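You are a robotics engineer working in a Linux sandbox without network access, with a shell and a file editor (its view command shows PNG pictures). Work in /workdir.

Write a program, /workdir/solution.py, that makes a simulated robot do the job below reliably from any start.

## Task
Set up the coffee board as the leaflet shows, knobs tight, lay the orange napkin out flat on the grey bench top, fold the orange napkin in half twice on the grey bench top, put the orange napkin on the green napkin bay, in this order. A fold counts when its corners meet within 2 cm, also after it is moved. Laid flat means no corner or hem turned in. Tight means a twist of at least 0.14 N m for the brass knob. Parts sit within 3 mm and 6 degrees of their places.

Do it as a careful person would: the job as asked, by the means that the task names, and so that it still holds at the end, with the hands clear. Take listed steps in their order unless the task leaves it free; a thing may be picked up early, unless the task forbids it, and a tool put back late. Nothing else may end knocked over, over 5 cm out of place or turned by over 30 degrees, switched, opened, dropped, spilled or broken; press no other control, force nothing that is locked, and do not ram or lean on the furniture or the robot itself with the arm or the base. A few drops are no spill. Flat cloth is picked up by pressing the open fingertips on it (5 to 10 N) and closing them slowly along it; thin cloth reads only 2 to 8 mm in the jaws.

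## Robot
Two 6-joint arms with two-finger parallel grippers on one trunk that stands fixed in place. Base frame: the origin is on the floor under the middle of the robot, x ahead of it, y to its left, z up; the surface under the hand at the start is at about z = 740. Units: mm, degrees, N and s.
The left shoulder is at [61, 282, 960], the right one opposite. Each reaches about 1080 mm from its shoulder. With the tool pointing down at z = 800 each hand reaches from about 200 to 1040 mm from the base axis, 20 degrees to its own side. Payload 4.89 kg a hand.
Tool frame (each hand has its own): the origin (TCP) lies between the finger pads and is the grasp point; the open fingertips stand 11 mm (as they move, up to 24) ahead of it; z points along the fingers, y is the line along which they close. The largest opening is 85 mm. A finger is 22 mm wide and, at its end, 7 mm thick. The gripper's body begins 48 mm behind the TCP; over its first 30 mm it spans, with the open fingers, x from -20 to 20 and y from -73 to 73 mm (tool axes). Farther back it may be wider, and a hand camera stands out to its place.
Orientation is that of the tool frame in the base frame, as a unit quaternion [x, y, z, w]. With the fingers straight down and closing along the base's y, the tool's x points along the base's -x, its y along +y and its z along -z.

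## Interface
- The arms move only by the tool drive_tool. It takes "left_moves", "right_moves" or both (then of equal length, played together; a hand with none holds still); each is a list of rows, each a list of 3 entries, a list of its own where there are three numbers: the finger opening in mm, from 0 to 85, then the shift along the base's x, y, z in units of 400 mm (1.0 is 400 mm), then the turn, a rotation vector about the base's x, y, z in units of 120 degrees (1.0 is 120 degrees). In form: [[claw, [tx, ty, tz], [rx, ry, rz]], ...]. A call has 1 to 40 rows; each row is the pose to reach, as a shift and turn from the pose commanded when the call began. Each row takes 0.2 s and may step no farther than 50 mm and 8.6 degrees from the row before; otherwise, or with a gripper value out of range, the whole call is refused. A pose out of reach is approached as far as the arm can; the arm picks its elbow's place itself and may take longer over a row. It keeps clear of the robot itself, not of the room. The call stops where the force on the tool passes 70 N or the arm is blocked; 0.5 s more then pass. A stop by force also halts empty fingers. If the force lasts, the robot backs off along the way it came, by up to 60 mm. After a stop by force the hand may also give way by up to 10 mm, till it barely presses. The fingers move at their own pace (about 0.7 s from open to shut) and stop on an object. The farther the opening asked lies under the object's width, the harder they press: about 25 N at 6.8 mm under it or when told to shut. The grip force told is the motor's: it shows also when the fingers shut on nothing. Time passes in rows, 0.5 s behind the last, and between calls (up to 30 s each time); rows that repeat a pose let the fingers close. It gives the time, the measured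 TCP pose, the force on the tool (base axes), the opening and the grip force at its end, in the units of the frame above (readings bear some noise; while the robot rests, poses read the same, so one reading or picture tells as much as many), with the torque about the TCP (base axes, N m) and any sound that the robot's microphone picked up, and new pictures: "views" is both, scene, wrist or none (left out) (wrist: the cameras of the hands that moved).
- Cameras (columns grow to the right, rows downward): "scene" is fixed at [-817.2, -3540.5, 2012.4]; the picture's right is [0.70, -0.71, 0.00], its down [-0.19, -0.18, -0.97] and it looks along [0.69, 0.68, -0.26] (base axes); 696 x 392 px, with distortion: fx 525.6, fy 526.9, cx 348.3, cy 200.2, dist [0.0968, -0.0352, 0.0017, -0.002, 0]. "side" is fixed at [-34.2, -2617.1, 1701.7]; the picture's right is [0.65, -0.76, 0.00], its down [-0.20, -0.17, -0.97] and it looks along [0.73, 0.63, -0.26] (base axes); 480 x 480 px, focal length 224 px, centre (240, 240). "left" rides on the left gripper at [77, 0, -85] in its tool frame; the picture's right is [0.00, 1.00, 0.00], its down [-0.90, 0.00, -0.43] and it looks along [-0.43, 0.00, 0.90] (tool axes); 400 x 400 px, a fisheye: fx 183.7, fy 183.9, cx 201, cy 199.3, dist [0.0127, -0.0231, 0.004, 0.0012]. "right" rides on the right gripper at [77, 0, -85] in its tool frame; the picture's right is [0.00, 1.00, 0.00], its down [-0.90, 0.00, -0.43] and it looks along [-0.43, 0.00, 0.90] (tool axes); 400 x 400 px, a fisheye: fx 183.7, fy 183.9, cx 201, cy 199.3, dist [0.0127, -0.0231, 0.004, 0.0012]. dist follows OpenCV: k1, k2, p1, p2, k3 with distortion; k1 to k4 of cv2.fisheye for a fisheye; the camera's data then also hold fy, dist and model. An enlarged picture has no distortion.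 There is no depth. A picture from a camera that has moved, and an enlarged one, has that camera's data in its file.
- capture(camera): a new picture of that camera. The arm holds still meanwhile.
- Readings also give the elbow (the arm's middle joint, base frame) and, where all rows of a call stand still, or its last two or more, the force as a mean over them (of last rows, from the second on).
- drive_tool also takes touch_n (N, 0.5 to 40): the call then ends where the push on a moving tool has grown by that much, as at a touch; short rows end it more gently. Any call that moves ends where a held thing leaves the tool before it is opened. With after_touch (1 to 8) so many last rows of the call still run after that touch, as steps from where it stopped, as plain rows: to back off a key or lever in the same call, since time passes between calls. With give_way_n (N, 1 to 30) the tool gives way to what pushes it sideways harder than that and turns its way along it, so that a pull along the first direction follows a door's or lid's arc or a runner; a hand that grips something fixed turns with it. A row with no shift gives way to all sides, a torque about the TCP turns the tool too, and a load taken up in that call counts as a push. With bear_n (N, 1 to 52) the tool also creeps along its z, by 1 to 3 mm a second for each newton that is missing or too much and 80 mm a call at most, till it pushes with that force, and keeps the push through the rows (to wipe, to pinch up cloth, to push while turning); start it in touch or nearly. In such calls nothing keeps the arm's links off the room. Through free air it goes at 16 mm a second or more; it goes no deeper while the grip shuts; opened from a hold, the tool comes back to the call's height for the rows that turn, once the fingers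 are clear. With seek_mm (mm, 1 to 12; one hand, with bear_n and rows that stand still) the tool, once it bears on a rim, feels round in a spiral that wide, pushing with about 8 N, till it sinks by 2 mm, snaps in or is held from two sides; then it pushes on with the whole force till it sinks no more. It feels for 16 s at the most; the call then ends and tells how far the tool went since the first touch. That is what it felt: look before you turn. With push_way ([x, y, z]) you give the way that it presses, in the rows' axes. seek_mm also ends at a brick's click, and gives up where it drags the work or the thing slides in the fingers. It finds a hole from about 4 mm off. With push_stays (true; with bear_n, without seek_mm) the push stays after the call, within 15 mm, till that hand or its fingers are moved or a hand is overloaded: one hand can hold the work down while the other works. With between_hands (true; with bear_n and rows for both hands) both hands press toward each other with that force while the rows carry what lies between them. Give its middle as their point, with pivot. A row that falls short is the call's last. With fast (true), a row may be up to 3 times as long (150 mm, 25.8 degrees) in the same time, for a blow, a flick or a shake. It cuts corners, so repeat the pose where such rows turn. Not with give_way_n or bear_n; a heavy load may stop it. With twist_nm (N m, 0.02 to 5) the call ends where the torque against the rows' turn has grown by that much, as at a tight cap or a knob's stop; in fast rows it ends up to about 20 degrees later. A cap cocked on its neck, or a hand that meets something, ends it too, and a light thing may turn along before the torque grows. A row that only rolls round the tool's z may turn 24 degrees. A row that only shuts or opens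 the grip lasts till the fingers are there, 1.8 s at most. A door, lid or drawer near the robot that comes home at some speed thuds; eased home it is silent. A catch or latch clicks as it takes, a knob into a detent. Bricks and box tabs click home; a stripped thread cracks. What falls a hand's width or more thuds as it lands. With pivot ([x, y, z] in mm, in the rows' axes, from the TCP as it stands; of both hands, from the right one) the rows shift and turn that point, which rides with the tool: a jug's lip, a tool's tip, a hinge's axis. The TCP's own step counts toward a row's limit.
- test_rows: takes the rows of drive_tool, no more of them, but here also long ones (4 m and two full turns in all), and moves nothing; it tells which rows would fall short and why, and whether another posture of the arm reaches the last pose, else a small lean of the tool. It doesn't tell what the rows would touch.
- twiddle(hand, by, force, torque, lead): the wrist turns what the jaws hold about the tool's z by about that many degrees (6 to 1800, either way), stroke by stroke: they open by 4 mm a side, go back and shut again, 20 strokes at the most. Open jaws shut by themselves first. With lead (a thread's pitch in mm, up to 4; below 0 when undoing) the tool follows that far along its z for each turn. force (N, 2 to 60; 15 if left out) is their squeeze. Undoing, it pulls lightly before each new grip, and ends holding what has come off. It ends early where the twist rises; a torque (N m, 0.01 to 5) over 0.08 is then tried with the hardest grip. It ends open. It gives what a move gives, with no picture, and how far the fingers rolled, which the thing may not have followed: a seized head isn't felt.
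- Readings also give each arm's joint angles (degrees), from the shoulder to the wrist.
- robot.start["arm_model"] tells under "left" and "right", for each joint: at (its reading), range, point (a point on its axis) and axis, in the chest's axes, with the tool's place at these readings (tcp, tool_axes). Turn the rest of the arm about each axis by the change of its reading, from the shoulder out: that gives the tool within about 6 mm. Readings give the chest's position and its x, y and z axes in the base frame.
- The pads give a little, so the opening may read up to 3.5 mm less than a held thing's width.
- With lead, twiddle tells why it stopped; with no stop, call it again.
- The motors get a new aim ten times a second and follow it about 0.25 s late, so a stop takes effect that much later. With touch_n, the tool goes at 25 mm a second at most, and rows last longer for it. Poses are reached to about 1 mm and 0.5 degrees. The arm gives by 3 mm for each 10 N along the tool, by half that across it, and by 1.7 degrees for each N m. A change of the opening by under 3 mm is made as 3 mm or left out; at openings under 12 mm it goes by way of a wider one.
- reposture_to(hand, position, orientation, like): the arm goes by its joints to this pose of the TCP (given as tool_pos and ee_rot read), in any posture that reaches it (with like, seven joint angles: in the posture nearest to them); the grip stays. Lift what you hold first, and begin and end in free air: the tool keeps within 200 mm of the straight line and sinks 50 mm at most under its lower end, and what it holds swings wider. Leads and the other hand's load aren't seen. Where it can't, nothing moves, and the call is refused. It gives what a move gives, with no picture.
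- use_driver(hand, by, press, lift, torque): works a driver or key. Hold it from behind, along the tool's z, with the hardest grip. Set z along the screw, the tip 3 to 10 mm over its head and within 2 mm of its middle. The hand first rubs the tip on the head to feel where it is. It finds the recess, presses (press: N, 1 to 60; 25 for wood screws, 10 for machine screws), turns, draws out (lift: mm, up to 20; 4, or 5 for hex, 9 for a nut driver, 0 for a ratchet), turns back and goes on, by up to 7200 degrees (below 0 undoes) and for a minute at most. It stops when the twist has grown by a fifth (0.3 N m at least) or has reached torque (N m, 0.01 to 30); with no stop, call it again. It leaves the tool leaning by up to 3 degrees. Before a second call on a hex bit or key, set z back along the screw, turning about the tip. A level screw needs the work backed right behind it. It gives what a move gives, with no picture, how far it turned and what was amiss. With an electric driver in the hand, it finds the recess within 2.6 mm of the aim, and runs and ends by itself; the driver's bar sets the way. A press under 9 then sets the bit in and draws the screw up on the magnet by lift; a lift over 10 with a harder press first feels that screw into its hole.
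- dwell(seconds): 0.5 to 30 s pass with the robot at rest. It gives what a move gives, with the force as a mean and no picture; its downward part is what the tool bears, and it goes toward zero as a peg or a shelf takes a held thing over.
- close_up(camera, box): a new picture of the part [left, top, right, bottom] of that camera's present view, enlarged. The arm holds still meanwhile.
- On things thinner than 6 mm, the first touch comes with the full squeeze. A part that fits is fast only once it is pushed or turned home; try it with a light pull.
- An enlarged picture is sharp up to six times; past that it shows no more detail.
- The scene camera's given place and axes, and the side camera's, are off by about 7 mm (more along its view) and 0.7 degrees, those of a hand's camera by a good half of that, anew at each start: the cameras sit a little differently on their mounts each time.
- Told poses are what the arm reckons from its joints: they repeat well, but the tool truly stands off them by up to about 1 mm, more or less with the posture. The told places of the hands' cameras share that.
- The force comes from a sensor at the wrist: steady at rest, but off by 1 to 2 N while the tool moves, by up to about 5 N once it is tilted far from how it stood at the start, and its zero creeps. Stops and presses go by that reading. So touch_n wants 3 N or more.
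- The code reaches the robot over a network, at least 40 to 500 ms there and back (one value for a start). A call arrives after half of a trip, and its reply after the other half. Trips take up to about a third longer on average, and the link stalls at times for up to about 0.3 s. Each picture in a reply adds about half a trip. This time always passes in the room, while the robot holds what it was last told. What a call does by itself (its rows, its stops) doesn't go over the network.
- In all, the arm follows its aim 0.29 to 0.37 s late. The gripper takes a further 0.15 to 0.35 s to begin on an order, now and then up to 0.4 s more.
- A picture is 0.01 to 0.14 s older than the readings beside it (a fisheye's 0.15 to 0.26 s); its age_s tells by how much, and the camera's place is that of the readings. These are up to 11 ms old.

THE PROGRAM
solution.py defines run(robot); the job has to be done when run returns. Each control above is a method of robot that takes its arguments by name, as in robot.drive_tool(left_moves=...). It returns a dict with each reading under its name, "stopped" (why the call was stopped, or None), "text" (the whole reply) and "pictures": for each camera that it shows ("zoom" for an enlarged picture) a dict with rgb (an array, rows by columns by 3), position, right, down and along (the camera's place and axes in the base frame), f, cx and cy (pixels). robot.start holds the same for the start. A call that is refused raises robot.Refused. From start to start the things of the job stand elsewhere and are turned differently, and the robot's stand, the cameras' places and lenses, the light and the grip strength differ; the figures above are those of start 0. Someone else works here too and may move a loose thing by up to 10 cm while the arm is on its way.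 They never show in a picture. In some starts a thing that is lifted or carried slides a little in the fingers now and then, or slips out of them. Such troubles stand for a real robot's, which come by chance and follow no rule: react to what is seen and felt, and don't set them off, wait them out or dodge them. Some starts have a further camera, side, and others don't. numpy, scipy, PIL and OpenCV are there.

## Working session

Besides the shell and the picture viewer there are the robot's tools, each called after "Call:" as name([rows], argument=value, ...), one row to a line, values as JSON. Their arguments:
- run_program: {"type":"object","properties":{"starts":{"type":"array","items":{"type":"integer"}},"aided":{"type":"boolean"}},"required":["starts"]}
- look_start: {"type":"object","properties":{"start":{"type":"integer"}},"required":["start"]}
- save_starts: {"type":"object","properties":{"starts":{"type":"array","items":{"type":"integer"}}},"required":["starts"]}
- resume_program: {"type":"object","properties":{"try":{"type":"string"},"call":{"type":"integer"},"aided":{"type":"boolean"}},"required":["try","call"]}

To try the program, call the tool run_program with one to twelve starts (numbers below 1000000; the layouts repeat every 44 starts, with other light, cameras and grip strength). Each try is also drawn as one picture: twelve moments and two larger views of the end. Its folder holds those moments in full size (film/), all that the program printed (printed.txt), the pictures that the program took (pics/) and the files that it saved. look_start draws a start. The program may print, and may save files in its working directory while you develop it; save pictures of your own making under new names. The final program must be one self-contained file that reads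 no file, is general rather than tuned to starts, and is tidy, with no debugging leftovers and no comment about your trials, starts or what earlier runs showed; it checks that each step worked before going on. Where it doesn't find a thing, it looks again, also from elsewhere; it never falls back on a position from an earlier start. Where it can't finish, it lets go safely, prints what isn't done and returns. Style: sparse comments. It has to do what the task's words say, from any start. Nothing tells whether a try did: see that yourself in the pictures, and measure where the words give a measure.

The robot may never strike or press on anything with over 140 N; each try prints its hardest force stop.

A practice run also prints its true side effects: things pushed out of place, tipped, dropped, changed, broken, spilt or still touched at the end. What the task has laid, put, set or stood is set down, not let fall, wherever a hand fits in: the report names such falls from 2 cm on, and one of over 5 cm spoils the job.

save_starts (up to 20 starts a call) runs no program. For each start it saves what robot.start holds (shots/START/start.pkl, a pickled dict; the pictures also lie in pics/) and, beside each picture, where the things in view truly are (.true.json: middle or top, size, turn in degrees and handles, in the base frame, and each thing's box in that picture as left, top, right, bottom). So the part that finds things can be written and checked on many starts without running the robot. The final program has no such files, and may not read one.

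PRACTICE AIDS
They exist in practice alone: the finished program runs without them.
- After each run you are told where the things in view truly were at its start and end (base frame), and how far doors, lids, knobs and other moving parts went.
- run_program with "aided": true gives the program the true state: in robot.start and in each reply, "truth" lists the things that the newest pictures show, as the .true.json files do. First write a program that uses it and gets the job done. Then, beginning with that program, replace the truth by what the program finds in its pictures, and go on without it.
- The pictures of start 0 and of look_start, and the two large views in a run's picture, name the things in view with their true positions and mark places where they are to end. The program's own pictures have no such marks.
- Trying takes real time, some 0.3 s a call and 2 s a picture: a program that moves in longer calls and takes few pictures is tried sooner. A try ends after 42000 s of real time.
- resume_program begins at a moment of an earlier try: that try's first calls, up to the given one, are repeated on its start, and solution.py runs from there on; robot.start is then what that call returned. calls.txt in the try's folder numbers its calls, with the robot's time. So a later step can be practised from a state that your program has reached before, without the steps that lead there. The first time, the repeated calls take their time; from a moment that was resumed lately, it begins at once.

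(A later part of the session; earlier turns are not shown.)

```bash
cd /workdir; cat src/f_search.py src/d_things.py src/j_job.py
```

```text
# ---------------------------------------------------------------- finding what has fallen or been moved

def sphere(kind, middle):
    """Points that take in a thing with this middle, however it lies."""
    reach = np.hypot(norm(kind.points[:, :2]).max(), kind.height / 2) * 1.3 + 8
    return np.r_[ring(middle, reach), ring(middle + 0.6 * reach * UP, 0.8 * reach)]


def perched(kind, middle):
    """Whether a thing with this middle must lie on top of other parts."""
    return middle[2] > BENCH + 14 + kind.height / 2 + kind.radius


def refit(kind, views, place, shift=(0, 0, 0), turn=(0, 0, 0)):
    """Fits the thing in all its freedoms, after nudging it about its middle; gives its support and place."""
    centre = Place(kind.middle(place), heading(place.axis))
    start = centre * Place(shift, Rot.from_rotvec(turn, degrees=True)) * centre.inverse() * place
    reaches = np.minimum((4, 2.5, 1.5, 1), max(kind.radius, kind.height / 2) / 5)
    place = fit(kind.edges, start, views, doubt(kind, 3, 5, 3, 5), reaches, Place(kind.middle(start), start.rot))
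    singly = [fit(kind.edges, place, [view], doubt(kind, 0.5, 0.5, 0.5, 0.5), (1, 0.5)) for view in views]
    score = np.mean([support(kind.edges, own, view) for own, view in zip(singly, views)])
    for own, view in zip(singly, views) if kind.upright.marks else ():
        marks = own.world(np.concatenate([mark(own.local(view.eye)) for mark in kind.upright.marks]))
        if len(marks) and score > 0.5:
            score += 0.5 / len(views) * (match(view, marks, 0.7)[2].mean() - 0.55)
    return score, place


def any_pose(kind, views, middle):
    """How a thing lies that has its middle near this point, and how well the views bear that out."""
    def best(pairs):
        return max(pairs, key=lambda pair: pair[0])

    corners = np.clip(views[0].lift(views[0].project(sphere(kind, middle)), BENCH), middle - 300, middle + 300)
    chart = Chart(views[0], Grid(corners.min(0) - 20, corners.max(0) + 20, 1.0))
    found, steps = [], np.r_[np.eye(3), -np.eye(3)]
    for lean in kind.upright.leans:
        region, sectors = Grid.around(middle, 18 + kind.height / 3, 1.5), range(0, 360 if lean % 180 else 1, 20)
        levels = middle[2] - kind.middle(resting(kind, lean))[2] + np.array([-10, 0, 10]) if perched(kind, middle) else [BENCH]
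        pair = best(refit(kind, views, chart.search(kind, region, z, yaw + np.array([0, 6.7, 13.3]), lean=lean)[0][1])
                    for yaw in sectors for z in levels)
        for size in np.array([0.5, 0.25]) * min(kind.radius, 25):
            pair = best([pair] + [refit(kind, views, pair[1], size * step) for step in steps])
            turns = *(min(12, 700 / kind.height) * steps), (0, 180 * (lean > 0), 0), (0, 0, 90), (0, 0, -90)
            pair = best([pair] + [refit(kind, views, pair[1], turn=turn) for turn in turns])
            if kind.upright is POST and lean:
                pair = best([pair, refit(kind, views, pair[1], (-20, 0, 0), (0, 180, 0))])
        found.append(pair)
    log('   poses', middle.round(), [(round(float(s), 2), round(p.lean), round(heading(p.axis))) for s, p in found], 'flipped', round(refit(kind, views, best(found)[1], turn=(0, 180, 0))[0], 2), 'colour', colouring(kind, best(found)[1], views[0]))  #dev
    return best(found)


def examine(scene, hand, kind, middle):
    """How a thing lies near this point, after a look at both its ends; None if it is not there."""
    views = [close_up(hand, sphere(kind, middle))]
    score, place = any_pose(kind, views, middle)
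    keep('first', views[0], (place.pos, place.rot.as_quat(), kind.name))  #dev
    if score < 0.55 or colouring(kind, place, views[0]) < 0.25:
        return None
    middle, above, turn = kind.middle(place), hand.pos, hand.turn
    level = max(860, middle[2] + max(kind.height / 2, kind.radius) + 45)
    for yaw in (place.yaw if kind.upright is BRIDGE else heading(place.axis)) + np.array([0, 180]):
        pos = within_reach(hand, at(middle - 70 * way(yaw), level), (yaw, 0))
        pos += max(scene.headroom(body(hand, pos, (yaw, 0), 85)), 0) * UP
        travel(scene, hand, within_reach(hand, pos, (yaw, 0)), (yaw, 0), 85)
        view = close_up(hand, sphere(kind, middle))
        views += [view] * int(view.shows(kind.hull(place)).mean() > 0.7)
    score, place = any_pose(kind, views, middle)
    [keep('end', view, (place.pos, place.rot.as_quat(), kind.name)) for view in views[1:]]  #dev
    possible = kind.hull(place)[:, 2].min() > BENCH - 5 and (perched(kind, middle) or not scene.inside(kind.middle(place)))
    if possible and score > (0.68 if kind.upright is POST else 0.63):
        return place
    travel(scene, hand, above, turn, 85)
    return None


def strays(scene, hand, kind, spot):
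    """Points round a spot at which a fallen thing may lie: on its level, the bare bench, the napkin, the board or anything low."""
    view = max(picture(hand), close_up(hand, ring(at(spot, BENCH), 205)), key=lambda view: view.focal[0])
    grid = Grid.around(spot, 300, 2.0)
    keep('strays', view)  #dev
    points = grid.points(BENCH)
    bench = (np.abs(points - scene.centre)[..., :2] < (370, 680)).all(-1)
    whole = Chart(view, grid, bench & view.shows(points))

    def likely(chart, centre, reach, z):
        found = [pair for lean in kind.upright.leans for pair in chart.search(kind, Grid.around(centre, reach, 3.0), z, lean=lean)]
        return [kind.middle(place) for score, place in sorted(found, key=lambda pair: -pair[0]) if score > 0.2]

    middles = likely(whole, spot, 70, spot[2] + 5)[:1] if spot[2] > BENCH + 35 else []
    free, cloth = scene.open_to(view, points), np.zeros(grid.shape, np.uint8)
    for cell in grid.cells(scene.cloth).astype(int):
        cv2.circle(cloth, cell[::-1].tolist(), 7, 1, -1)
    for seen, z, count in ((free & (cloth == 0), BENCH, 2), (free, BENCH + 4, 1),
                           (scene.open_to(view, points, scene.all(BOARD)) & ~free, BENCH + 14, 2),
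                           (scene.open_to(view, points, [thing for thing in scene.things if thing.kind.height < 30]), BENCH + 4, 1)):
        most = len(middles) + count
        for rough in likely(Chart(view, grid, bench & seen), spot, 220, z)[:5]:
            for middle in likely(whole, rough, 45, z)[:1] + [rough] if len(middles) < most else ():
                if all(norm(middle - other) > 25 for other in middles) and not scene.inside(middle):
                    middles.append(middle)
                    log('   stray', middles[-1].round())  #dev
    return middles


def search(scene, kind, near):
    """The place of a thing that may stand or lie anywhere on the bench, or None."""
    known = list(scene.things)
    spots = sorted(scene.centre + dots((-190, 150), (-480, -160, 160, 480), 0), key=lambda spot: norm(spot - near))
    for spot in [near] + spots:
        hand = scene.bot.left if spot[1] > 60 else scene.bot.right
        look_over(scene, hand, spot)
        scene.scan(hand, [kind])
        standing, scene.things = [thing.place for thing in scene.things[len(known):]], list(known)
        if standing and kind is not KNOB:
            return standing[0]
        for middle in map(kind.middle, standing) if standing else strays(scene, hand, kind.fallen, spot):
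            place = examine(scene, hand, kind.fallen, middle)
            if place is not None:
                return place
    return None


def refind(scene, thing, riders=()):
    """Searches for a thing that is no longer where it was; the riders will have gone with it."""
    log('refind', thing.kind.name)  #dev
    kind, known = thing.kind.upright, scene.things
    if kind is POST:
        follow_holder(scene)
    scene.things = [other for other in known if other not in (thing, *riders)]
    try:
        place = search(scene, kind, at(kind.middle(thing.place), thing.place.pos[2]))
    finally:
        scene.things = known
    if place is None:
        raise Lost(f"the {kind.name} is not to be found on the bench")
    log(' found', kind.name, kind.middle(place), round(place.lean), round(heading(place.axis)), [(x['centre'], x['tilt']) for x in true(scene.bot, {v: k for k, v in _NM.items()}[kind.name])])  #dev
    if norm(place.pos - thing.place.pos) > 15:
        thing.missed = []
    if place.lean < (2.5 if kind is BRIDGE else 8):
        foot = kind.middle(place) - kind.height / 2 * UP
        thing.kind, thing.place = kind, Place(at(foot, foot[2] if foot[2] > BENCH + 3 else BENCH), place.yaw)
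    else:
        thing.kind, thing.place = kind if kind is POST else kind.fallen, place


def follow_holder(scene):
    """Looks whether the post holder has been moved, and with it the posts that stand in it."""
    holder, hand = scene.one(HOLDER), scene.bot.right
    before = holder.place
    posts = [post for post in scene.all(POST) if norm(before.local(post.place.pos)) < 35 and post.place.lean < 8]
    look_over(scene, hand, before.pos - [60, 0, 0])
    place = pinpoint(hand, HOLDER, before, 12, True)
    if place is None:
        refind(scene, holder, posts)
    else:
        holder.place = place
    holder.place = Place(holder.place.pos, before.yaw + wrap(holder.place.yaw - before.yaw, 180))
    for post in posts:
        post.place = holder.place * before.inverse() * post.place


# ---------------------------------------------------------------- the things

class Kind:
    """A kind of thing: its edges, coloured spots, solids (x, y, half x, half y, rounding, top) and grip."""

    def __init__(self, name, edges, spots, solids, period=0, grip=None):
        self.name, self.edges, self.period = name, edges, period
        self.upright, self.fallen, self.leans, self.marks = self, self, (0,), []
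        self.spots = {tone: np.array(points, float) for tone, points in spots.items()}
        self.solids = np.array(solids, float)
        (self.width, self.depth, self.sides), self.aside = grip or (None, None, None), np.zeros(3)
        self.height = self.solids[:, 5].max()
        self.radius = (norm(np.abs(self.solids[:, :2]) + self.solids[:, 2:4]) + self.solids[:, 4]).max()
        self.points = np.concatenate([edge(400 * (way(a) + UP))[::3, 0] for edge in edges for a in (40, 160, 280)])
        half = self.solids[0, 2:4]
        self.discs = (dots(np.linspace(-1, 1, 3) * (half[0] - half[1]), (0,), 0), half[1] * 2 ** 0.5) if half.any() \
            else ([(0, 0, 0)], self.radius)
        corners = way(np.arange(22.5, 360, 45))[:, :2]
        self.shell = np.array([at(solid[:2] + np.sign(c) * solid[2:4] + 1.08 * solid[4] * c, z)
                               for solid in self.solids for c in corners for z in (0, solid[5])])

    def middle(self, place):
        return place.world(self.height / 2 * UP)

    def hull(self, place, margin=0.0):
        """The modelled edges in the world, spread sideways by a margin."""
        return (place.world(self.points)[:, None] + ring(np.zeros(3), margin, 4 if margin else 1)).reshape(-1, 3)


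def pot(name, outer, height, foot, spots, depth):
    edges = [rim(outer, height), rim(outer - 3, height), flank(foot, 2, outer, height - 2), rim(foot, 0, wall=1)]
    return Kind(name, edges, spots, [(0, 0, 0, 0, outer, height)], grip=(2 * outer, depth, None))


def page(s, t):
    """A point of the leaning leaflet, from its lower right corner."""
    return np.array([s, t * np.sin(np.radians(30)), 0.8 + t * np.cos(np.radians(30))])


SOCKETS = [(35, 48), (150, 48)]
WELLS = {"mug": (92.5, 48, 30), "sugar pot": (32, -58, 24), "milk pot": (96, -58, 22), "glass": (158, -58, 19)}
BAY = np.array([-98.0, 0.0, 8.0])

BOARD = Kind("board",
             [*oblong((195, 100), 16), bar((-9, -88, 16), (-9, 88, 16)),
              *[rim(r, 16, (x, y)) for x, y, r in WELLS.values()],
              *[edge for socket in SOCKETS for edge in oblong((10.4, 10.4), 27, socket)]],
             {"green": dots((-165, -98, -30), (-65, 65), 8), "wood": dots((5, 65, 125, 185), (-90, -10, 90), 16)},
             [(93, 0, 102, 100, 0, 16), (-191, 0, 4, 100, 0, 16), (-98, 95, 90, 5, 0, 16), (-98, -95, 90, 5, 0, 16),
              (-98, 0, 90, 90, 0, 8), *[(x, y, 10.4, 10.4, 0, 27) for x, y in SOCKETS]], 360)
LEAFLET = Kind("leaflet",
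               [*[bar(page(-151.7, t), page(-17.2, t)) for t in (0, 10.7, 80)],
                *[bar(page(s, 12), page(s, 78)) for s in (0, -17.2, -88.4, -151.7)]],
               {"green": [page(s, t) for s in (-140, -100) for t in (23, 68)] + [page(-268, 54)],
                "pale": [page(s, t) for s in (-7, -162, -310) for t in (25, 75)]},
               [(-210, 110 + t / 2, 210, 110 - t / 2, 0, (t + 8) * 1.74) for t in range(0, 150, 6)], 360)
HOLDER = Kind("post holder", oblong((50, 25), 24, foot=0),
              {"wood": dots((-43, 0, 43), (-18, 18), 24), "plain": dots((-66, 66), (0,), 24) + [(0, 38, 24), (0, -38, 0)]},
              [(0, 0, 50, 25, 0, 24)], 180, (50, 6, (0,)))
STUD = [flank(2.9, 121, 2.9, 128), rim(2, 130)]
POST = Kind("post", [*oblong((7, 7), 110, foot=0), flank(2.9, 113, 2.9, 127), rim(2, 130)],
            {"dark": [(0, 0, z) for z in (30, 45, 60, 75, 90, 105)], "brass": [(0, 0, z) for z in (114, 120, 126)]},
            [(0, 0, 7, 7, 0, 110), (0, 0, 0, 0, 3, 130)], 90, (14, 78, (0, 90)))
BRIDGE = Kind("bridge", [*oblong((70, 34), 10), rim(23.2, 10), rim(3.8, 10, (57.5, 0)), rim(3.8, 10, (-57.5, 0))],
              {"brown": dots((-62, -35, 35, 62), (-24, 24), 10), "plain": dots((-8, 8), (0,), 5)},
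              [(0, 0, 70, 34, 0, 10)], 180, (68, 1.5, (0,)))
KNOB = Kind("knob", [rim(10.6, 15.5), rim(10.8, 0, wall=1), flank(10.8, 1, 10.8, 13)],
            {"brass": ring(12 * UP, 5, 6), "plain": ring(8 * UP, 20, 6)}, [(0, 0, 0, 0, 11, 17)], 0, (21.5, 3, None))
HANDLE = [np.array(p, float) for p in ((0, -31, 51), (0, -42, 50), (0, -45.7, 44), (0, -45.7, 23))]
MUG = Kind("mug", [rim(29, 60), rim(26, 60), flank(29, 2, 29, 58), rim(29, 0, wall=1),
                   tube(*HANDLE[:2], 2.8), tube(*HANDLE[2:], 2.8)],
           {"red": np.r_[ring(60 * UP, 27.5, 8), dots((0,), (-34, -37, -40, -43, -45), 50)], "plain": ring(60 * UP, 12, 4)},
           [(0, 0, 0, 0, 29, 60), (0, -38, 0, 9, 3, 52)], 360, (58, 38, (35, 45, 60, 90, 120, 135, 145)))
DRIPPER = Kind("dripper", [rim(37, 62), rim(34, 62), flank(24.5, 34, 35.4, 60), rim(29, 11.5, wall=1)],
               {"pale": np.r_[ring(62 * UP, 35.5, 8), ring(62 * UP, 20, 4)]}, [(0, 0, 0, 0, 37, 62)], 0, (73.5, 48, None))
FILTER = Kind("filter", [rim(38, 44.8), rim(27.4, 44.8), rim(38, 42, wall=1)],
              {"black": ring(45 * UP, 33, 8), "brass": ring(45 * UP, 17, 6)}, [(0, 0, 0, 0, 38, 45)], 0, (76, 36, None))
LID = Kind("lid", [rim(23.9, 10.2), rim(23.9, 6.6, wall=1), flank(7, 12, 7, 22)],
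           {"brown": np.r_[ring(10 * UP, 17, 8), [(0, 0, 15)]], "plain": ring(8 * UP, 34, 6)},
           [(0, 0, 0, 0, 24, 11), (0, 0, 0, 0, 7, 24)], 0, (14, 13, None))
SUGAR = pot("sugar pot", 23, 40, 23, {"dim": ring(40 * UP, 12, 6), "plain": ring(40 * UP, 21.5, 8)}, 14)
MILK = pot("milk pot", 21, 55, 21, {"black": ring(55 * UP, 14, 8), "plain": ring(55 * UP, 19.5, 8)}, 28)
GLASS = pot("glass", 21, 62, 18, {"blue": np.r_[ring(62 * UP, 19.5, 8), ring(45 * UP, 9, 4)]}, 36)
COUNTS = {BOARD: 1, LEAFLET: 1, HOLDER: 1, BRIDGE: 1, FILTER: 1, MUG: 1, GLASS: 1, DRIPPER: 1, LID: 1, MILK: 1, SUGAR: 1,
          KNOB: 2, POST: 2}


def falls(kind, leans, tone, profile, mark):
    """Gives the kind its leans at rest and its look from any side; mark is the circle that tells its ends apart."""
    radii, heights = np.array(profile, float).T
    spots = [ring(z * UP, 0.8 * np.interp(z, heights, radii), 6) for z in kind.height * np.array([0.1, 0.45, 0.8])]
    kind.fallen = Kind(kind.name, [lathe(profile, mark)], {tone: np.concatenate(spots)},
                       [(0, 0, 0, 0, kind.radius, kind.height)], grip=(kind.width, kind.depth + 3, None))
    kind.fallen.upright, kind.leans, kind.marks = kind, leans, [mouth(*mark)]


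falls(KNOB, (0, 86, 180), "gleam", [(10.8, 0.1), (10.8, 15.9)], (3.3, 0))
falls(MUG, (0, 90), "red", [(28.8, 0.2), (28.8, 59.9)], (26.3, 60))
falls(SUGAR, (0, 90), "grey", [(23, 0.5), (23, 39.9)], (19.8, 40))
falls(MILK, (0, 90), "grey", [(21, 0.7), (21, 54.8)], (17.8, 55))
falls(GLASS, (0, 87), "blue", [(17.8, 0.5), (21, 61.8)], (18, 62))
falls(FILTER, (0, 56, 38), "brass", [(10, 0), (28.5, 42), (38, 42), (38, 44.8)], (27.4, 44.8))
falls(DRIPPER, (0, 81, 60, 22), "grey", [(22, 0), (22, 11.5), (29, 11.5), (29, 16), (19, 16), (37, 62)], (34, 62))
POST.fallen = Kind("post", POST.edges, {"dark": [(0, y, z) for y in (-3, 3) for z in range(10, 110, 18)],
                                        "light": [(0, y, z) for y in (-14, 14) for z in (15, 55, 95)]}, POST.solids, 90)
POST.fallen.upright, POST.leans = POST, (0, 90, 78)
POST.marks = [flank(2.9, 113, 2.9, 127), *[bar((-7, -6, z), (-7, 6, z), way(180)) for z in (0, 110)],
              *[bar((7, -6, z), (7, 6, z), way(0)) for z in (0, 110)]]
BRIDGE.fallen = Kind("bridge", BRIDGE.edges, {"dark": BRIDGE.spots["brown"]}, BRIDGE.solids, 180, (68, 1.5, (0,)))
BRIDGE.fallen.upright, BRIDGE.leans = BRIDGE, (0, 20, 40, 58)
# Where its long sides cannot be got at, the bridge is held between its big hole and one end.
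BRIDGE_END = Kind("bridge", BRIDGE.edges, BRIDGE.fallen.spots, BRIDGE.solids, 360, (49.6, 1.5, (90,)))
BRIDGE_END.upright, BRIDGE_END.aside = BRIDGE, np.array([45.2, 0, 0])


def resting(kind, lean):
    """The leaning thing's place with its middle over the origin."""
    tipped = Place(np.zeros(3), Rot.from_euler("x" if kind.upright is BRIDGE else "y", lean, degrees=True))
    return Place(-at(kind.middle(tipped), tipped.world(kind.points)[:, 2].min() * (lean > 0)), tipped.rot)


class Chart:
    """One picture laid out on the bench's level, for sweeping a model over it."""

    def __init__(self, view, grid, seen=None):
        self.view, self.grid = view, grid
        points = grid.points(BENCH)
        self.seen = (view.shows(points) if seen is None else seen).astype(np.float32)
        self.tones = view.tones(points)
        slopes = [ndimage.gaussian_filter(self.tones * [1, 0.8, 0.8], (0.8, 0.8, 0), order=order)
                  for order in ((1, 0, 0), (0, 1, 0))]
        across = [np.minimum(norm(slopes[0] * c + slopes[1] * s) / 0.1, 1.5) for c, s, _ in way(np.arange(4) * 45.0)]
        self.layers = {k: cv2.dilate(np.clip(across[k] - across[k - 2], 0, 1).astype(np.float32), np.ones((3, 3)))
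                       * self.seen for k in range(4)}

    def layer(self, key):
        if key not in self.layers:
            self.layers[key] = likeness(self.tones, key).astype(np.float32) * self.seen
        return self.layers[key]

    def sweep(self, keys, offsets, region):
        """The mean of the layers at the offsets, for a thing standing at each cell of the region."""
        eye, total, count = self.view.eye, 0, 0
        for key, offset in zip(keys, offsets):
            scale = (eye[2] - BENCH) / (eye[2] - offset[2])
            row, column = self.grid.cells(eye[:2] + (region.low + offset[:2] - eye[:2]) * scale)
            step = scale * region.pitch / self.grid.pitch
            matrix = np.array([[step, 0, column], [0, step, row]])
            value, seen = [cv2.warpAffine(image, matrix, region.shape[::-1], flags=cv2.WARP_INVERSE_MAP)
                           for image in (self.layer(key), self.seen)]
            total, count = total + value, count + seen
        return total / np.maximum(count, 0.7 * len(offsets) + 1e-6)

    def search(self, kind, region, z=BENCH, yaws=None, most=4, lean=0):
        """The likeliest places of a thing of this kind, best first."""
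        if yaws is None:
            yaws = np.arange(0, 360, min(15.0, 800 / kind.height)) if lean % 180 else np.arange(0, kind.period or 1, 15.0)
        rest = resting(kind, lean)
        narrow = max(region.shape) * region.pitch < 100
        eye = self.view.eye - region.place(np.array(region.shape) / 2, 0) if narrow else np.array([0, 0.01, 1e4])
        scores = []
        for yaw in yaws:
            place = Place(z * UP, yaw) * rest
            pairs = place.world(np.concatenate([edge(place.local(eye)) for edge in kind.edges]))
            pairs = pairs[::len(pairs) // 50 + 1]
            flat = (pairs - eye) / (eye[2] - pairs[..., 2:])
            turns = np.round(heading((flat[:, 1] - flat[:, 0]).T) / 45 + 2).astype(int) % 4
            score = 0.1 + self.sweep(turns, pairs[:, 0], region)
            for tone, points in kind.spots.items():
                score = score * (0.1 + 0.9 * self.sweep([tone] * len(points), place.world(points), region))
            scores.append(cv2.GaussianBlur(score, (3, 3), 0))
        best = np.max(scores, 0)
        peaks = np.argwhere(best >= ndimage.maximum_filter(best, int(24 / region.pitch) | 1))
        peaks = sorted(map(tuple, peaks), key=lambda cell: -best[cell])[:most]
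        return [(best[cell], Place(region.place(cell, z), yaws[np.argmax([s[cell] for s in scores])]) * rest) for cell in peaks]


def colouring(kind, place, view):
    """How well the worst of the thing's colours shows."""
    shares = []
    for tone, points in kind.spots.items():
        points = place.world(points)
        seen = view.shows(points)
        shares.append((likeness(view.tones(points), tone) * seen).sum() / max(seen.sum(), 0.5 * len(seen)))
    return min(shares)


# ---------------------------------------------------------------- the whole job

def clear_bench(scene):
    """Sets the post holder aside if it stands where the napkin is to lie."""
    holder, line = scene.one(HOLDER), scene.front + 350
    follow_holder(scene)
    scene.note_cloth(picture(scene.bot.right))
    depth = np.ptp(holder.place.world(HOLDER.shell)[:, 0]) / 2
    if holder.place.pos[0] - depth < line:
        spots = [at((line + depth + 10, holder.place.pos[1] - by), BENCH) for by in range(0, 250, 50)]
        relocate(scene, holder, [Place(spot, holder.place.yaw) for spot in spots if scene.room_for(holder, spot, holder.place.yaw) > 15])


def let_go(scene):
    """Lowers whatever a hand still holds until it bears, opens the hand and takes it up."""
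    for hand in scene.bot.hands:
        if hand.claw <= hand.width - 0.7 and hand.pos[2] < 1150:
            hand.go((at(hand.pos, BENCH + 30),), step=5, touch_n=5)
        hand.grip(min(hand.width + 16, 85))
        hand.go((at(hand.pos, max(hand.pos[2], 1000)),), (None, (0, 0), 85), step=20)


def tidy_up(scene):
    for holder in [holder for holder in scene.all(HOLDER) if holder.home is not None]:
        relocate(scene, holder, [holder.home])
    for hand in scene.bot.hands:
        park(scene, hand)


def carry_out(scene, job, *steps):
    """Does the steps of one part of the job; if it cannot, it says so."""
    try:
        for step in steps:
            step(scene)
            log('DONE', step.__name__, scene.bot.now['time'])  #dev
            step is set_up_board and board_done(scene)  #dev
    except (Trouble, Lost, ValueError, IndexError, cv2.error) as reason:
        log('TROUBLE', repr(reason), '' if isinstance(reason, (Trouble, Lost)) else traceback.format_exc()[-900:])  #dev
        print(f"Not done: {job} ({reason}).")
        return False
    return True


def run(robot):
    scene = Scene(Bot(robot))
    napkin = "laying the napkin flat, folding it twice and putting it on its bay"
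    if not (carry_out(scene, f"setting up the coffee board, {napkin}", survey, set_up_board)
            and carry_out(scene, napkin, clear_bench, fold_and_stow)):
        carry_out(scene, "letting go", let_go)
    if not carry_out(scene, "tidying up", tidy_up):
        carry_out(scene, "letting go", let_go)
```

```bash
cd /workdir; cat src/e_scene.py src/f_moves.py; cat dev/t44.py dev/d5.py dev/sl.py
```

```text
# ---------------------------------------------------------------- what stands where

class Thing:
    """A thing in its place; seat is its place on the board once it is fitted, held its place in the hand."""

    def __init__(self, kind, place):
        self.kind, self.place, self.seat, self.held, self.gripped = kind, place, None, None, None
        self.home, self.missed = None, []  # where it stood before it was set aside, and the grips that failed

    def gaps(self, points):
        """Level and upright distances of points from each of the thing's solids."""
        local, solids = self.place.local(points)[..., None, :], self.kind.solids
        beyond = np.abs(local[..., :2] - solids[:, :2]) - solids[:, 2:4]
        return norm(np.maximum(beyond, 0)) + np.minimum(beyond.max(-1), 0) - solids[:, 4], local[..., 2] - solids[:, 5]

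    def silhouette(self, view):
        return cv2.convexHull(np.clip(view.project(self.place.world(self.kind.shell)), -4000, 4000).astype(np.int32))


def body(hand, pos, turn, opening):
    """Points on the underside of the hand and wrist."""
    half, end = opening / 2, tip(opening)
    finger = np.array([(11, half, end), (11, half + 7, end), (11, half + 13, end - 6), (13, half + 14, end - 38),
                       (15, half + 33, end - 47), (15, half + 32, end - 62), (14, 61 + half / 4.5, end - 85)])
    points = [finger * [x, y, 1] for x in (1, 0, -1) for y in (1, -1)]
    points += [dots((-20, 0, 20), (-20, 0, 20), -48), dots((-56, -40, 66, 82), (-15, 0, 15), -84),
               dots((96,), (-14, 14), -105), ring(-102 * UP, 38), ring(-190 * UP, 45, 8)]
    rot = frame(*turn)
    joint, wrist = hand.posture(pos, rot)[3], pos - rot.apply(hand.length * UP)
    shell = np.r_[ring(-35 * UP, 55, 6), [-68 * UP]]
    return np.concatenate([rot.apply(np.concatenate(points)) + pos, joint + shell, (joint + wrist) / 2 + shell])


def doubt(kind, shift=2.0, turn=3.0, rise=0.0, lean=0.0):
    return [shift, shift, rise, lean, lean, turn if kind.period else 0]


def borne_out(kind, place, view, expected):
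    """Whether the picture shows the thing there; colours fade in the hand's shadow, so edges do for a known one."""
    edges, colours = support(kind.edges, place, view), colouring(kind, place, view)
    log('   check', kind.name, place.pos, round(place.yaw, 1), edges, colours)  #dev
    keep(kind.name.replace(' ', '_'), view, (place.pos, place.rot.as_quat()))  #dev
    if kind is LEAFLET:
        return edges > 0.4 and edges + colours > 0.95
    if kind is POST:
        return edges > 0.66
    return edges > 0.61 and (expected or colours > 0.3) or kind is KNOB and min(edges, colours) > 0.44


def by_handle(view, pos):
    """The mug's likely places: turned to where its handle shows redder than what lies to either side."""
    yaws = np.arange(0, 360, 2.0)
    loop = np.array([(r, z) for r in (35, 38, 41) for z in (50.5, 16.5)] + [(44, 48), (44, 19)] + [(45.7, z) for z in range(24, 45, 5)])
    points = pos + loop[:, 1:] * UP + way(yaws - 90)[:, None] * loop[:, :1]
    colours = view.sample(view.project(points)) / view.hand.white
    red = (colours[..., 0] - colours[..., 1]) / (colours[..., 0] + colours[..., 1] + 0.1)
    climb = (view.eye - points) * ((60 - loop[:, 1]) / (view.eye[2] - points[..., 2]))[..., None]
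    seen = view.shows(points) & np.all([norm((points + s * climb - pos)[..., :2]) > 30 for s in np.linspace(0, 1, 6)], 0)
    sides = [np.roll(red, by, 0) for by in (-7, 7)]
    contrast = (np.clip(red - (np.maximum(*sides) + np.mean(sides, 0)) / 2, -0.1, 0.3) * seen).sum(1) / np.maximum(seen.sum(1), 6)
    log('   handle', yaws[contrast.argmax()], contrast.max(), np.sort(contrast[np.abs(wrap(yaws - yaws[contrast.argmax()])) > 15])[-1])  #dev
    return [Place(pos, yaws[contrast.argmax()] + by) for by in (0, -4, 4) if contrast.max() > 0.06]


def pinpoint(hand, kind, guess, reach, expected=False, view=None):
    """The exact place of a thing that should stand near the guess, or None."""
    turns = range(0, 360, 45) if kind is MUG else (0,)
    view = view or close_up(hand, [kind.hull(guess * Place(np.zeros(3), turn), reach / 2 + 3) for turn in turns])
    if guess.lean > 12 or kind.upright is not kind:
        place = fit(kind.edges, guess, [view], [1.5, 1.5, 0.3, 0.5, 0.5, 2], axes=Place(kind.middle(guess)))
        keep('lying', view, (place.pos, place.rot.as_quat(), kind.name))  #dev
        log('   lying', place.pos - guess.pos, support(kind.edges, place, view))  #dev
        return place if support(kind.edges, place, view) > 0.4 else None
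    extent = norm(kind.points[:, :2]).max()
    pitch = max(1.0, extent / 70)
    corners = view.lift(view.project(kind.hull(guess, reach + 14)), BENCH)
    corners = np.clip(corners, guess.pos - 500, guess.pos + 500)
    chart = Chart(view, Grid(corners.min(0), corners.max(0), pitch))
    spread = np.degrees(min(reach / extent, 0.75))
    yaws = guess.yaw + np.linspace(-spread, spread, 9) if kind.period else [guess.yaw]
    _, place = chart.search(kind, Grid.around(guess.pos, reach, pitch), guess.pos[2], yaws, 1)[0]
    slack, reaches = doubt(kind, lean=1.0 * (kind is POST)), np.array([2, 1.2, 0.7, 0.5]) * pitch

    def best(starts):
        return max((fit(kind.edges, start, [view], slack, reaches) for start in starts),
                   key=lambda place: support(kind.edges, place, view), default=None)

    place = best([place, Place(guess.pos, guess.yaw)])
    if kind is MUG:
        place = best(by_handle(view, place.pos))
    if kind is LID and guess.pos[2] > BENCH + 20:
        slack = doubt(kind, rise=0.5, lean=3)
        place = best([place, guess] + [Place(place.pos + 3 * UP, Rot.from_rotvec(8 * axis, degrees=True))
                                       for axis in ring(np.zeros(3), 1, 6) if guess.lean < 3])
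    return place if place and borne_out(kind, place, view, expected) else None


class Scene:
    AREA = Grid((400, -480), (1120, 880), 3.0)

    def __init__(self, bot):
        self.bot, self.things, self.cloth, self.fronts = bot, [], np.zeros((0, 3)), []
        self.napkin, self.hems = None, 0.0  # the napkin's middle, and the way that its loose corners point

    @property
    def front(self):
        if not self.fronts:
            raise Trouble("the bench's front edge was not found")
        return np.median(self.fronts)

    @property
    def centre(self):
        """About the middle of the bench top."""
        return np.array([self.front + 357, self.one(BOARD).place.pos[1] - 200, BENCH])

    def all(self, kind):
        return [thing for thing in self.things if thing.kind.upright is kind]

    def one(self, kind):
        if not self.all(kind):
            raise Trouble(f"the {kind.name} was not found")
        return self.all(kind)[0]

    def move_board(self, place):
        self.one(BOARD).place = place
        for thing in self.things:
            if thing.seat is not None:
                thing.place = place * thing.seat

    def missing(self):
        return [kind for kind, count in COUNTS.items() if len(self.all(kind)) < count]

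    def inside(self, point):
        return any((np.maximum(*thing.gaps(point)) < -4).any() for thing in self.things)

    def room(self, spots, skip=()):
        """Level distance of bench spots from the nearest thing, the napkin and the front edge."""
        gaps = [thing.gaps(spots)[0].min(-1) for thing in self.things if thing not in skip]
        if len(self.cloth):
            gaps.append(norm(spots[..., None, :2] - self.cloth[:, :2]).min(-1) - 12)
        return np.min(gaps + [spots[..., 0] - self.front - 25], 0)

    def room_for(self, thing, spots, yaw):
        """The gap that would be left round the thing if it stood at these spots."""
        centres, radius = thing.kind.discs
        return self.room(spots[..., None, :] + spin(yaw).apply(centres), [thing]).min(-1) - radius

    def crowding(self, points, skip=()):
        """How tight it is for points that come straight down to these places; infinite if they would touch."""
        if points[:, 2].min() < BENCH + 0.8:
            return np.inf
        cost = 0.0
        for thing in self.things:
            if thing not in skip and norm(thing.place.pos - points[0]) < thing.kind.radius + 380:
                level, upright = thing.gaps(points)
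                gap = np.maximum(level, 4 * upright).min()
                cost += np.inf if gap < 2.5 else np.exp(-gap / 8)
        return cost + 0.4 * self.on_cloth(points)

    def on_cloth(self, points):
        """How near low points come to the napkin: 1 on it, 0 far from it."""
        low = points[points[:, 2] < BENCH + 50]
        return np.exp(-norm(low[:, None, :2] - self.cloth[:, :2]).min(initial=1e3) / 15)

    def headroom(self, points, skip=(), margin=18):
        """By how much the points must be raised to pass over everything near them."""
        need = BENCH + 75 - points[..., 2].min()
        for thing in self.things:
            if thing not in skip:
                level, upright = thing.gaps(points)
                need = max(need, np.where(level < margin, margin - upright, -np.inf).max())
        return need

    def open_to(self, view, points, skip=()):
        """Which points the picture shows, with no known thing before or behind them."""
        hidden = np.zeros(view.rgb.shape[:2], np.uint8)
        for thing in self.things:
            if thing not in skip:
                cv2.fillConvexPoly(hidden, thing.silhouette(view), 255)
        return view.shows(points) & (view.sample(view.project(points), cv2.dilate(hidden, np.ones((5, 5)))) == 0)

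    def note_cloth(self, view):
        """Brings what is known of the napkin's place up to date."""
        grid = Grid(self.AREA.low - 40, (1000, 700), 4.0)
        points = grid.points(BENCH + 4)
        orange = self.open_to(view, points) & (likeness(view.tones(points), "orange") > 0.5)
        labels, _ = ndimage.label(ndimage.binary_opening(orange, iterations=2))
        areas = np.bincount(labels[labels > 0], minlength=1) * grid.pitch ** 2
        kept = self.cloth[~self.open_to(view, self.cloth)] if len(self.cloth) else self.cloth
        self.cloth = np.r_[kept, points[::3, ::3][(areas[labels] > 3000)[::3, ::3]]]

    def note_front(self, view):
        """Finds the bench's front edge: the first long straight edge on the way to the robot."""
        xs, ys = np.arange(380.0, 580, 2), np.arange(-200.0, 200, 8) + view.eye[1]
        best = []
        for slope in np.linspace(-0.08, 0.08, 9):
            points = np.stack(np.broadcast_arrays(xs[:, None] + slope * (ys - ys.mean()), ys, BENCH), -1)
            step = norm(ndimage.gaussian_filter1d(view.tones(points), 1.0, axis=0, order=1))
            sharp = step - ndimage.median_filter(step, (11, 1)) > 0.012
            best.append((sharp & view.shows(points)).sum(1) / np.maximum(view.shows(points).sum(1), 25))
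        share = np.max(best, 0)
        lines = xs[share > 0.75]
        if len(lines):
            self.fronts.append(lines[lines > lines.max() - 10].mean())

    def taken(self, kind, place, view):
        """Whether a likely place is merely a known thing, or a drawing on the leaflet."""
        for thing in self.things:
            if kind is LEAFLET:
                if thing.kind is BOARD and thing.place.local(place.pos)[1] < 105:
                    return True
            elif thing.kind is LEAFLET:
                if cv2.pointPolygonTest(thing.silhouette(view), view.project(place.pos).tolist(), False) > 0:
                    return True
            elif thing.gaps(place.pos)[0].min() < 5 and not (thing.kind is HOLDER and place.pos[2] > BENCH + 3):
                return True
        return False

    def scan(self, hand, kinds=COUNTS):
        """Looks for whatever is still missing in what the hand's camera sees now."""
        view = picture(hand)
        if hand.white is None:
            balance(view)
        keep('scan', view)  #dev
        chart = Chart(view, Grid(self.AREA.low - 40, (1300, 930), 2.0))
        for kind in [kind for kind in self.missing() if kind in kinds]:
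            yaws = np.arange(-115, -64, 5.0) if kind in (BOARD, LEAFLET) else [0.0] if kind is POST else None
            found = chart.search(kind, self.AREA, yaws=yaws, most=8)
            if kind is POST:
                found = [(1, holder.place * Place((x, 0, 6))) for holder in self.all(HOLDER) for x in (-28, 28)] + found
            found = [place for score, place in found if score > 0.15 and not self.taken(kind, place, view)]
            for guess in found[:COUNTS[kind] + 1 + 2 * (kind is POST)]:
                if kind in self.missing() and not self.taken(kind, guess, view) and view.shows(kind.hull(guess)).mean() > 0.6:
                    place = pinpoint(hand, kind, guess, 6 if guess.pos[2] > BENCH else 14)
                    if place is not None and not self.taken(kind, place, view):
                        self.things.append(Thing(kind, place))
        self.note_cloth(view)
        if hand.mount.any():
            self.note_front(view)


# ---------------------------------------------------------------- moving about

def within_reach(hand, pos, turn):
    pos = np.array(pos, float)
    for _ in range(80):
        if hand.posture(pos, frame(*turn))[0] > 4:
            break
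        pos += 5 * unit(at(hand.base - pos, 0)) * (1 if norm((pos - hand.base)[:2]) > 600 else -1)
    return pos


def guarded(reply):
    if reply["stopped"]:
        raise Trouble(f"a move was stopped: {reply['stopped']}")


def way_to(scene, hand, goal, turn, opening=None, load=None):
    """Stops that lead up, across and down to the goal, no higher than the things on the way demand."""
    start, goal = hand.pos, np.asarray(goal, float)
    turn = hand.unwound(start, hand.turn, goal, (list(turn) + [0.0, 0.0])[:3])
    level = 0.0
    for s in np.linspace(0, 1, int(max(norm((goal - start)[:2]) / 15, np.abs(turn - hand.turn).max() / 10)) + 2):
        pos, lean = at(start + (goal - start) * s, 900), hand.turn + (turn - hand.turn) * s
        level = max(level, 900 + scene.headroom(body(hand, pos, lean, max(hand.width, opening or 0)), [load]))
        if load is not None:
            slide = np.clip(load.kind.height - load.kind.depth, 18, 32)
            level = max(level, 900 + scene.headroom(load.kind.hull(Place(pos, frame(*lean)) * load.held), [load], slide))
    high = [at(start, max(level, start[2])), at(goal, max(level, goal[2]))]
    return [(within_reach(hand, high[0], hand.turn),), (within_reach(hand, high[1], turn), turn, opening), (goal,), (None,), (None,)]


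def travel(scene, hand, goal, turn, opening=None, load=None):
    guarded(hand.go(*way_to(scene, hand, goal, turn, opening, load)))


def park(scene, hand):
    """Takes a hand out of the other's way."""
    spot = np.array([430.0, 90 + hand.side * 560, 1010.0])
    if norm(hand.pos - spot) > 30:
        travel(scene, hand, spot, (0, 0), 85)


def look_over(scene, hand, spot, yaw=0.0, z=1080.0):
    """Holds the camera high over a spot, or as near to that as the arm reaches."""
    park(scene, hand.other)
    turn = (yaw, np.interp(spot[0], (600, 700), (0, 10)))
    travel(scene, hand, within_reach(hand, at(spot, z) + 60 * way(yaw), turn), turn, 85)


def calibrate(scene, hand):
    """Finds how the camera really sits on the hand, from several views of the board."""
    board = scene.one(BOARD)
    park(scene, hand.other)
    middle, views = board.place.world([93, 0, 16]), []
    for yaw, offset in ((0, (-40, 60, 290)), (75, (10, 70, 190)), (150, (-70, 30, 240)), (-75, (-30, -110, 230)),
                        (0, (20, -90, 180)), (-150, (-90, -10, 210))):
        pos = within_reach(hand, middle + offset, (yaw, 0))
        if hand.reaches(pos, (yaw, 0), 0):
            travel(scene, hand, pos, (yaw, 0), 85)
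            views.append(close_up(hand, ring(middle, 125)))
            keep('cal', views[-1])  #dev
    for start in [board.place.pos, *ring(board.place.pos, 9, 6), *ring(board.place.pos, 18, 10)]:
        place = fit(BOARD.edges, Place(start, board.place.rot), views, [8, 8, 0, 0, 0, 2], (9, 7, 5, 4, 3, 2, 1.2, 0.8, 0.5), mount=True)
        log('calibrated', hand.name, hand.mount, place.pos, place.yaw, np.array([support(BOARD.edges, place, v) for v in views]))  #dev
        if np.mean([support(BOARD.edges, place, view) for view in views]) > 0.8:
            board.place = place
            return True
        hand.mount = np.zeros(6)
    return False


def find_all(scene, kinds=COUNTS):
    """Looks from one place after another until none of these kinds is missing."""
    left, right = scene.bot.hands
    spots = [(left, (700, 300), 0), (right, (780, -120), 0), (left, (600, 560), 20), (right, (620, -150), -20),
             (left, (620, 80), -20), (right, (850, 0), 50), (right, (850, -300), -50), (left, (800, 620), 40),
             (left, (520, 300), 0), (left, (560, 720), 0), (right, (520, -50), 0)]
    for hand, spot, yaw in spots:
        if not set(kinds) & set(scene.missing()):
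            break
        look_over(scene, hand, spot, yaw)
        scene.scan(hand, kinds)
    log('missing', [k.name for k in scene.missing() if k in kinds])  #dev


def survey(scene):
    scene.bot.together(*[[(at(hand.pos, max(hand.pos[2], 1060)), None, 85)] for hand in scene.bot.hands])
    find_all(scene, [BOARD, LEAFLET])
    for hand, spots in zip(scene.bot.hands, ([(580, 200), (580, 500)], [(580, -60), (800, -120)])):
        if not any(calibrate(scene, hand) for _ in range(2)):
            raise Trouble(f"the {hand.name} camera could not be checked against the board")
        for spot in spots:
            look_over(scene, hand, spot)
            scene.scan(hand, [kind for kind in COUNTS if hand.side < 0 or kind not in (HOLDER, POST, KNOB)])
    find_all(scene)


exec(open('/workdir/dev/t42.py').read()); exec(open('/workdir/dev/t43.py').read().split('\n',1)[1])
def scene_at(run,tag):
    n=int(run.split('start')[1]); r=R(); r.start=pickle.load(open(f'/workdir/shots/{n%44}/start.pkl','rb')); b=Bot(r); sc=Scene(b); K={k.name:k for k in COUNTS}
    d=pickle.load(open(f'/workdir/runs/{run}/scene_{tag}.pkl','rb'))
    for k,f,p,q,s in d['things']:
        t=Thing(K[k].fallen if f else K[k],Place(p,Rot.from_quat(q))); t.seat=Place(np.zeros(3)) if s else None; sc.things.append(t)
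    sc.cloth,sc.fronts=d['cloth'],d['fronts']; return sc
def after(run,v,pat='*',n=99): 
    fs=[f for f in sorted(glob.glob(f'/workdir/runs/{run}/v[0-9][0-9][0-9]_{pat}.pkl')) if int(os.path.basename(f)[1:4])>v][:n]; out=[]
    for f in fs:
        r=pickle.load(open(f,'rb')); h=FH(r['hand']); h.pos,h.rot,h.width=r['tool'][0],Rot.from_quat(r['tool'][1]),r['tool'][2]; h.mount=r['mount']; h.white=r['white']
        w=View(r['data'],h); w.tag=r['tag']; w.file=f; w.extra=r.get('extra'); out.append(w)
    return out
def lab(v): 
    im=bgr(v); cv2.putText(im,v.file.split('start')[1][:-4],(3,18),0,.6,(255,255,0),2); return im
import traceback
_travel,_install=travel,install; _R=[None]; _LEFT={}; _P=dict(post=.7,knob=.6,bridge=.5,mug=.4,dripper=.15,filter=.4,lid=.4)
def board_done(scene): pass
def travel(scene,hand,goal,turn,opening=None,load=None):
    rng=_R[0]
    if load is not None and _LEFT.get(id(load)) and norm(goal-hand.pos)>80:
        _LEFT[id(load)]=False; t0=hand.turn.copy()
        rows=hand.plan(way_to(scene,hand,goal,turn,opening,load)); k=int(rng.integers(0,len(rows)-2)); c=hand.claw; w=min(85,hand.width+6)
        rows=[(w if i>=k else c,)+r[1:] for i,r in enumerate((rows+rows[-1:]*4)[:k+4])]
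        scene.bot.drive({hand:rows}); z=hand.rot.apply(UP); hand.turn[0]=heading(hand.rot.apply([0,1,0]))-90; hand.turn[1]=np.degrees(np.arctan2(z@way(hand.turn[0]),-z[2]))
        hand.grip(c); log('DROP',load.kind.name,k,hand.pos,_N[0],scene.bot.now['time'])
        raise Trouble('the held thing left the tool')
    _travel(scene,hand,goal,turn,opening,load)
def dump(sc,tag):
    with open(f'scene_{tag}.pkl','wb') as f: _pickle.dump(dict(things=[(t.kind.name,t.kind is not t.kind.upright,t.place.pos,t.place.rot.as_quat(),t.seat is not None) for t in sc.things],cloth=sc.cloth,fronts=sc.fronts,hands=[(h.mount,h.white) for h in sc.bot.hands]),f)
_refind=refind
def refind(scene,thing,riders=()):
    dump(scene,_N[0]); log('  call',_N[0],scene.bot.now['time'],'v',_K[0]); _refind(scene,thing,riders)
def install(scene,thing,*a):
    _LEFT[id(thing)]=_R[0].random()<_P.get(thing.kind.name,.35)
    try: _install(scene,thing,*a); log('RESULT',thing.kind.name,scene.bot.now['time'])
    except Lost as e:
        log('TROUBLE',e,_N[0]); dump(scene,'lost')
        if thing.kind.upright in (POST,BRIDGE,SUGAR): raise
        let_go(scene); scene.things.remove(thing); COUNTS[thing.kind.upright]-=1
def run(robot):
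    b=Bot(robot); sc=Scene(b); _R[0]=np.random.default_rng(int(abs(b.left.pos).sum()*10)+1); _CAP[0]=1750
    try: survey(sc); set_up_board(sc); log('BOARD DONE',b.now['time'])
    except Exception as e: log('CRASH',traceback.format_exc()[-700:] if not isinstance(e,(Lost,Trouble,Capped)) else repr(e))
def screw_down(hand):
    hand.bot.call("twiddle", hand=hand.name, by=500, force=20, torque=0.2, lead=1.0)
    hand.claw, hand.turn[0] = hand.width, heading(hand.rot.apply([-1, 0, 0]))
import re,glob,sys
for f in sorted(sum([glob.glob(f'/workdir/runs/{r}_*/log.txt') for r in sys.argv[1:]],[])):
    L=open(f).read().split('\n'); out=[]
    for l in L:
        if l.startswith('BOARD DONE') or l.startswith('DONE set_up'): out.append('OK '+l.split()[2][:6]); break
        m=re.match(r" trouble (.*?) ([\d.]+) \[([-\d. ]+)\] \[",l)
        if m: out.append(('SLIP' if 'left the' in m[1] or 'slipped' in m[1] else 'TR:'+m[1][:60])+'@'+','.join(str(round(float(x))) for x in m[3].split()))
        m=re.match(r" found (.*?) \[([-\d. ]+)\] (\d+)",l)
        if m: out.append(f"{m[1]}@"+','.join(str(round(float(x))) for x in m[2].split())+f"/{m[3]}")
        if l.startswith(('TROUBLE','CRASH','make room')): out.append(l[:70])
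    if len(out)>1 or not out or not out[0].startswith('OK'): print(f.split('/')[-2].replace('start',''),' | '.join(out))
```

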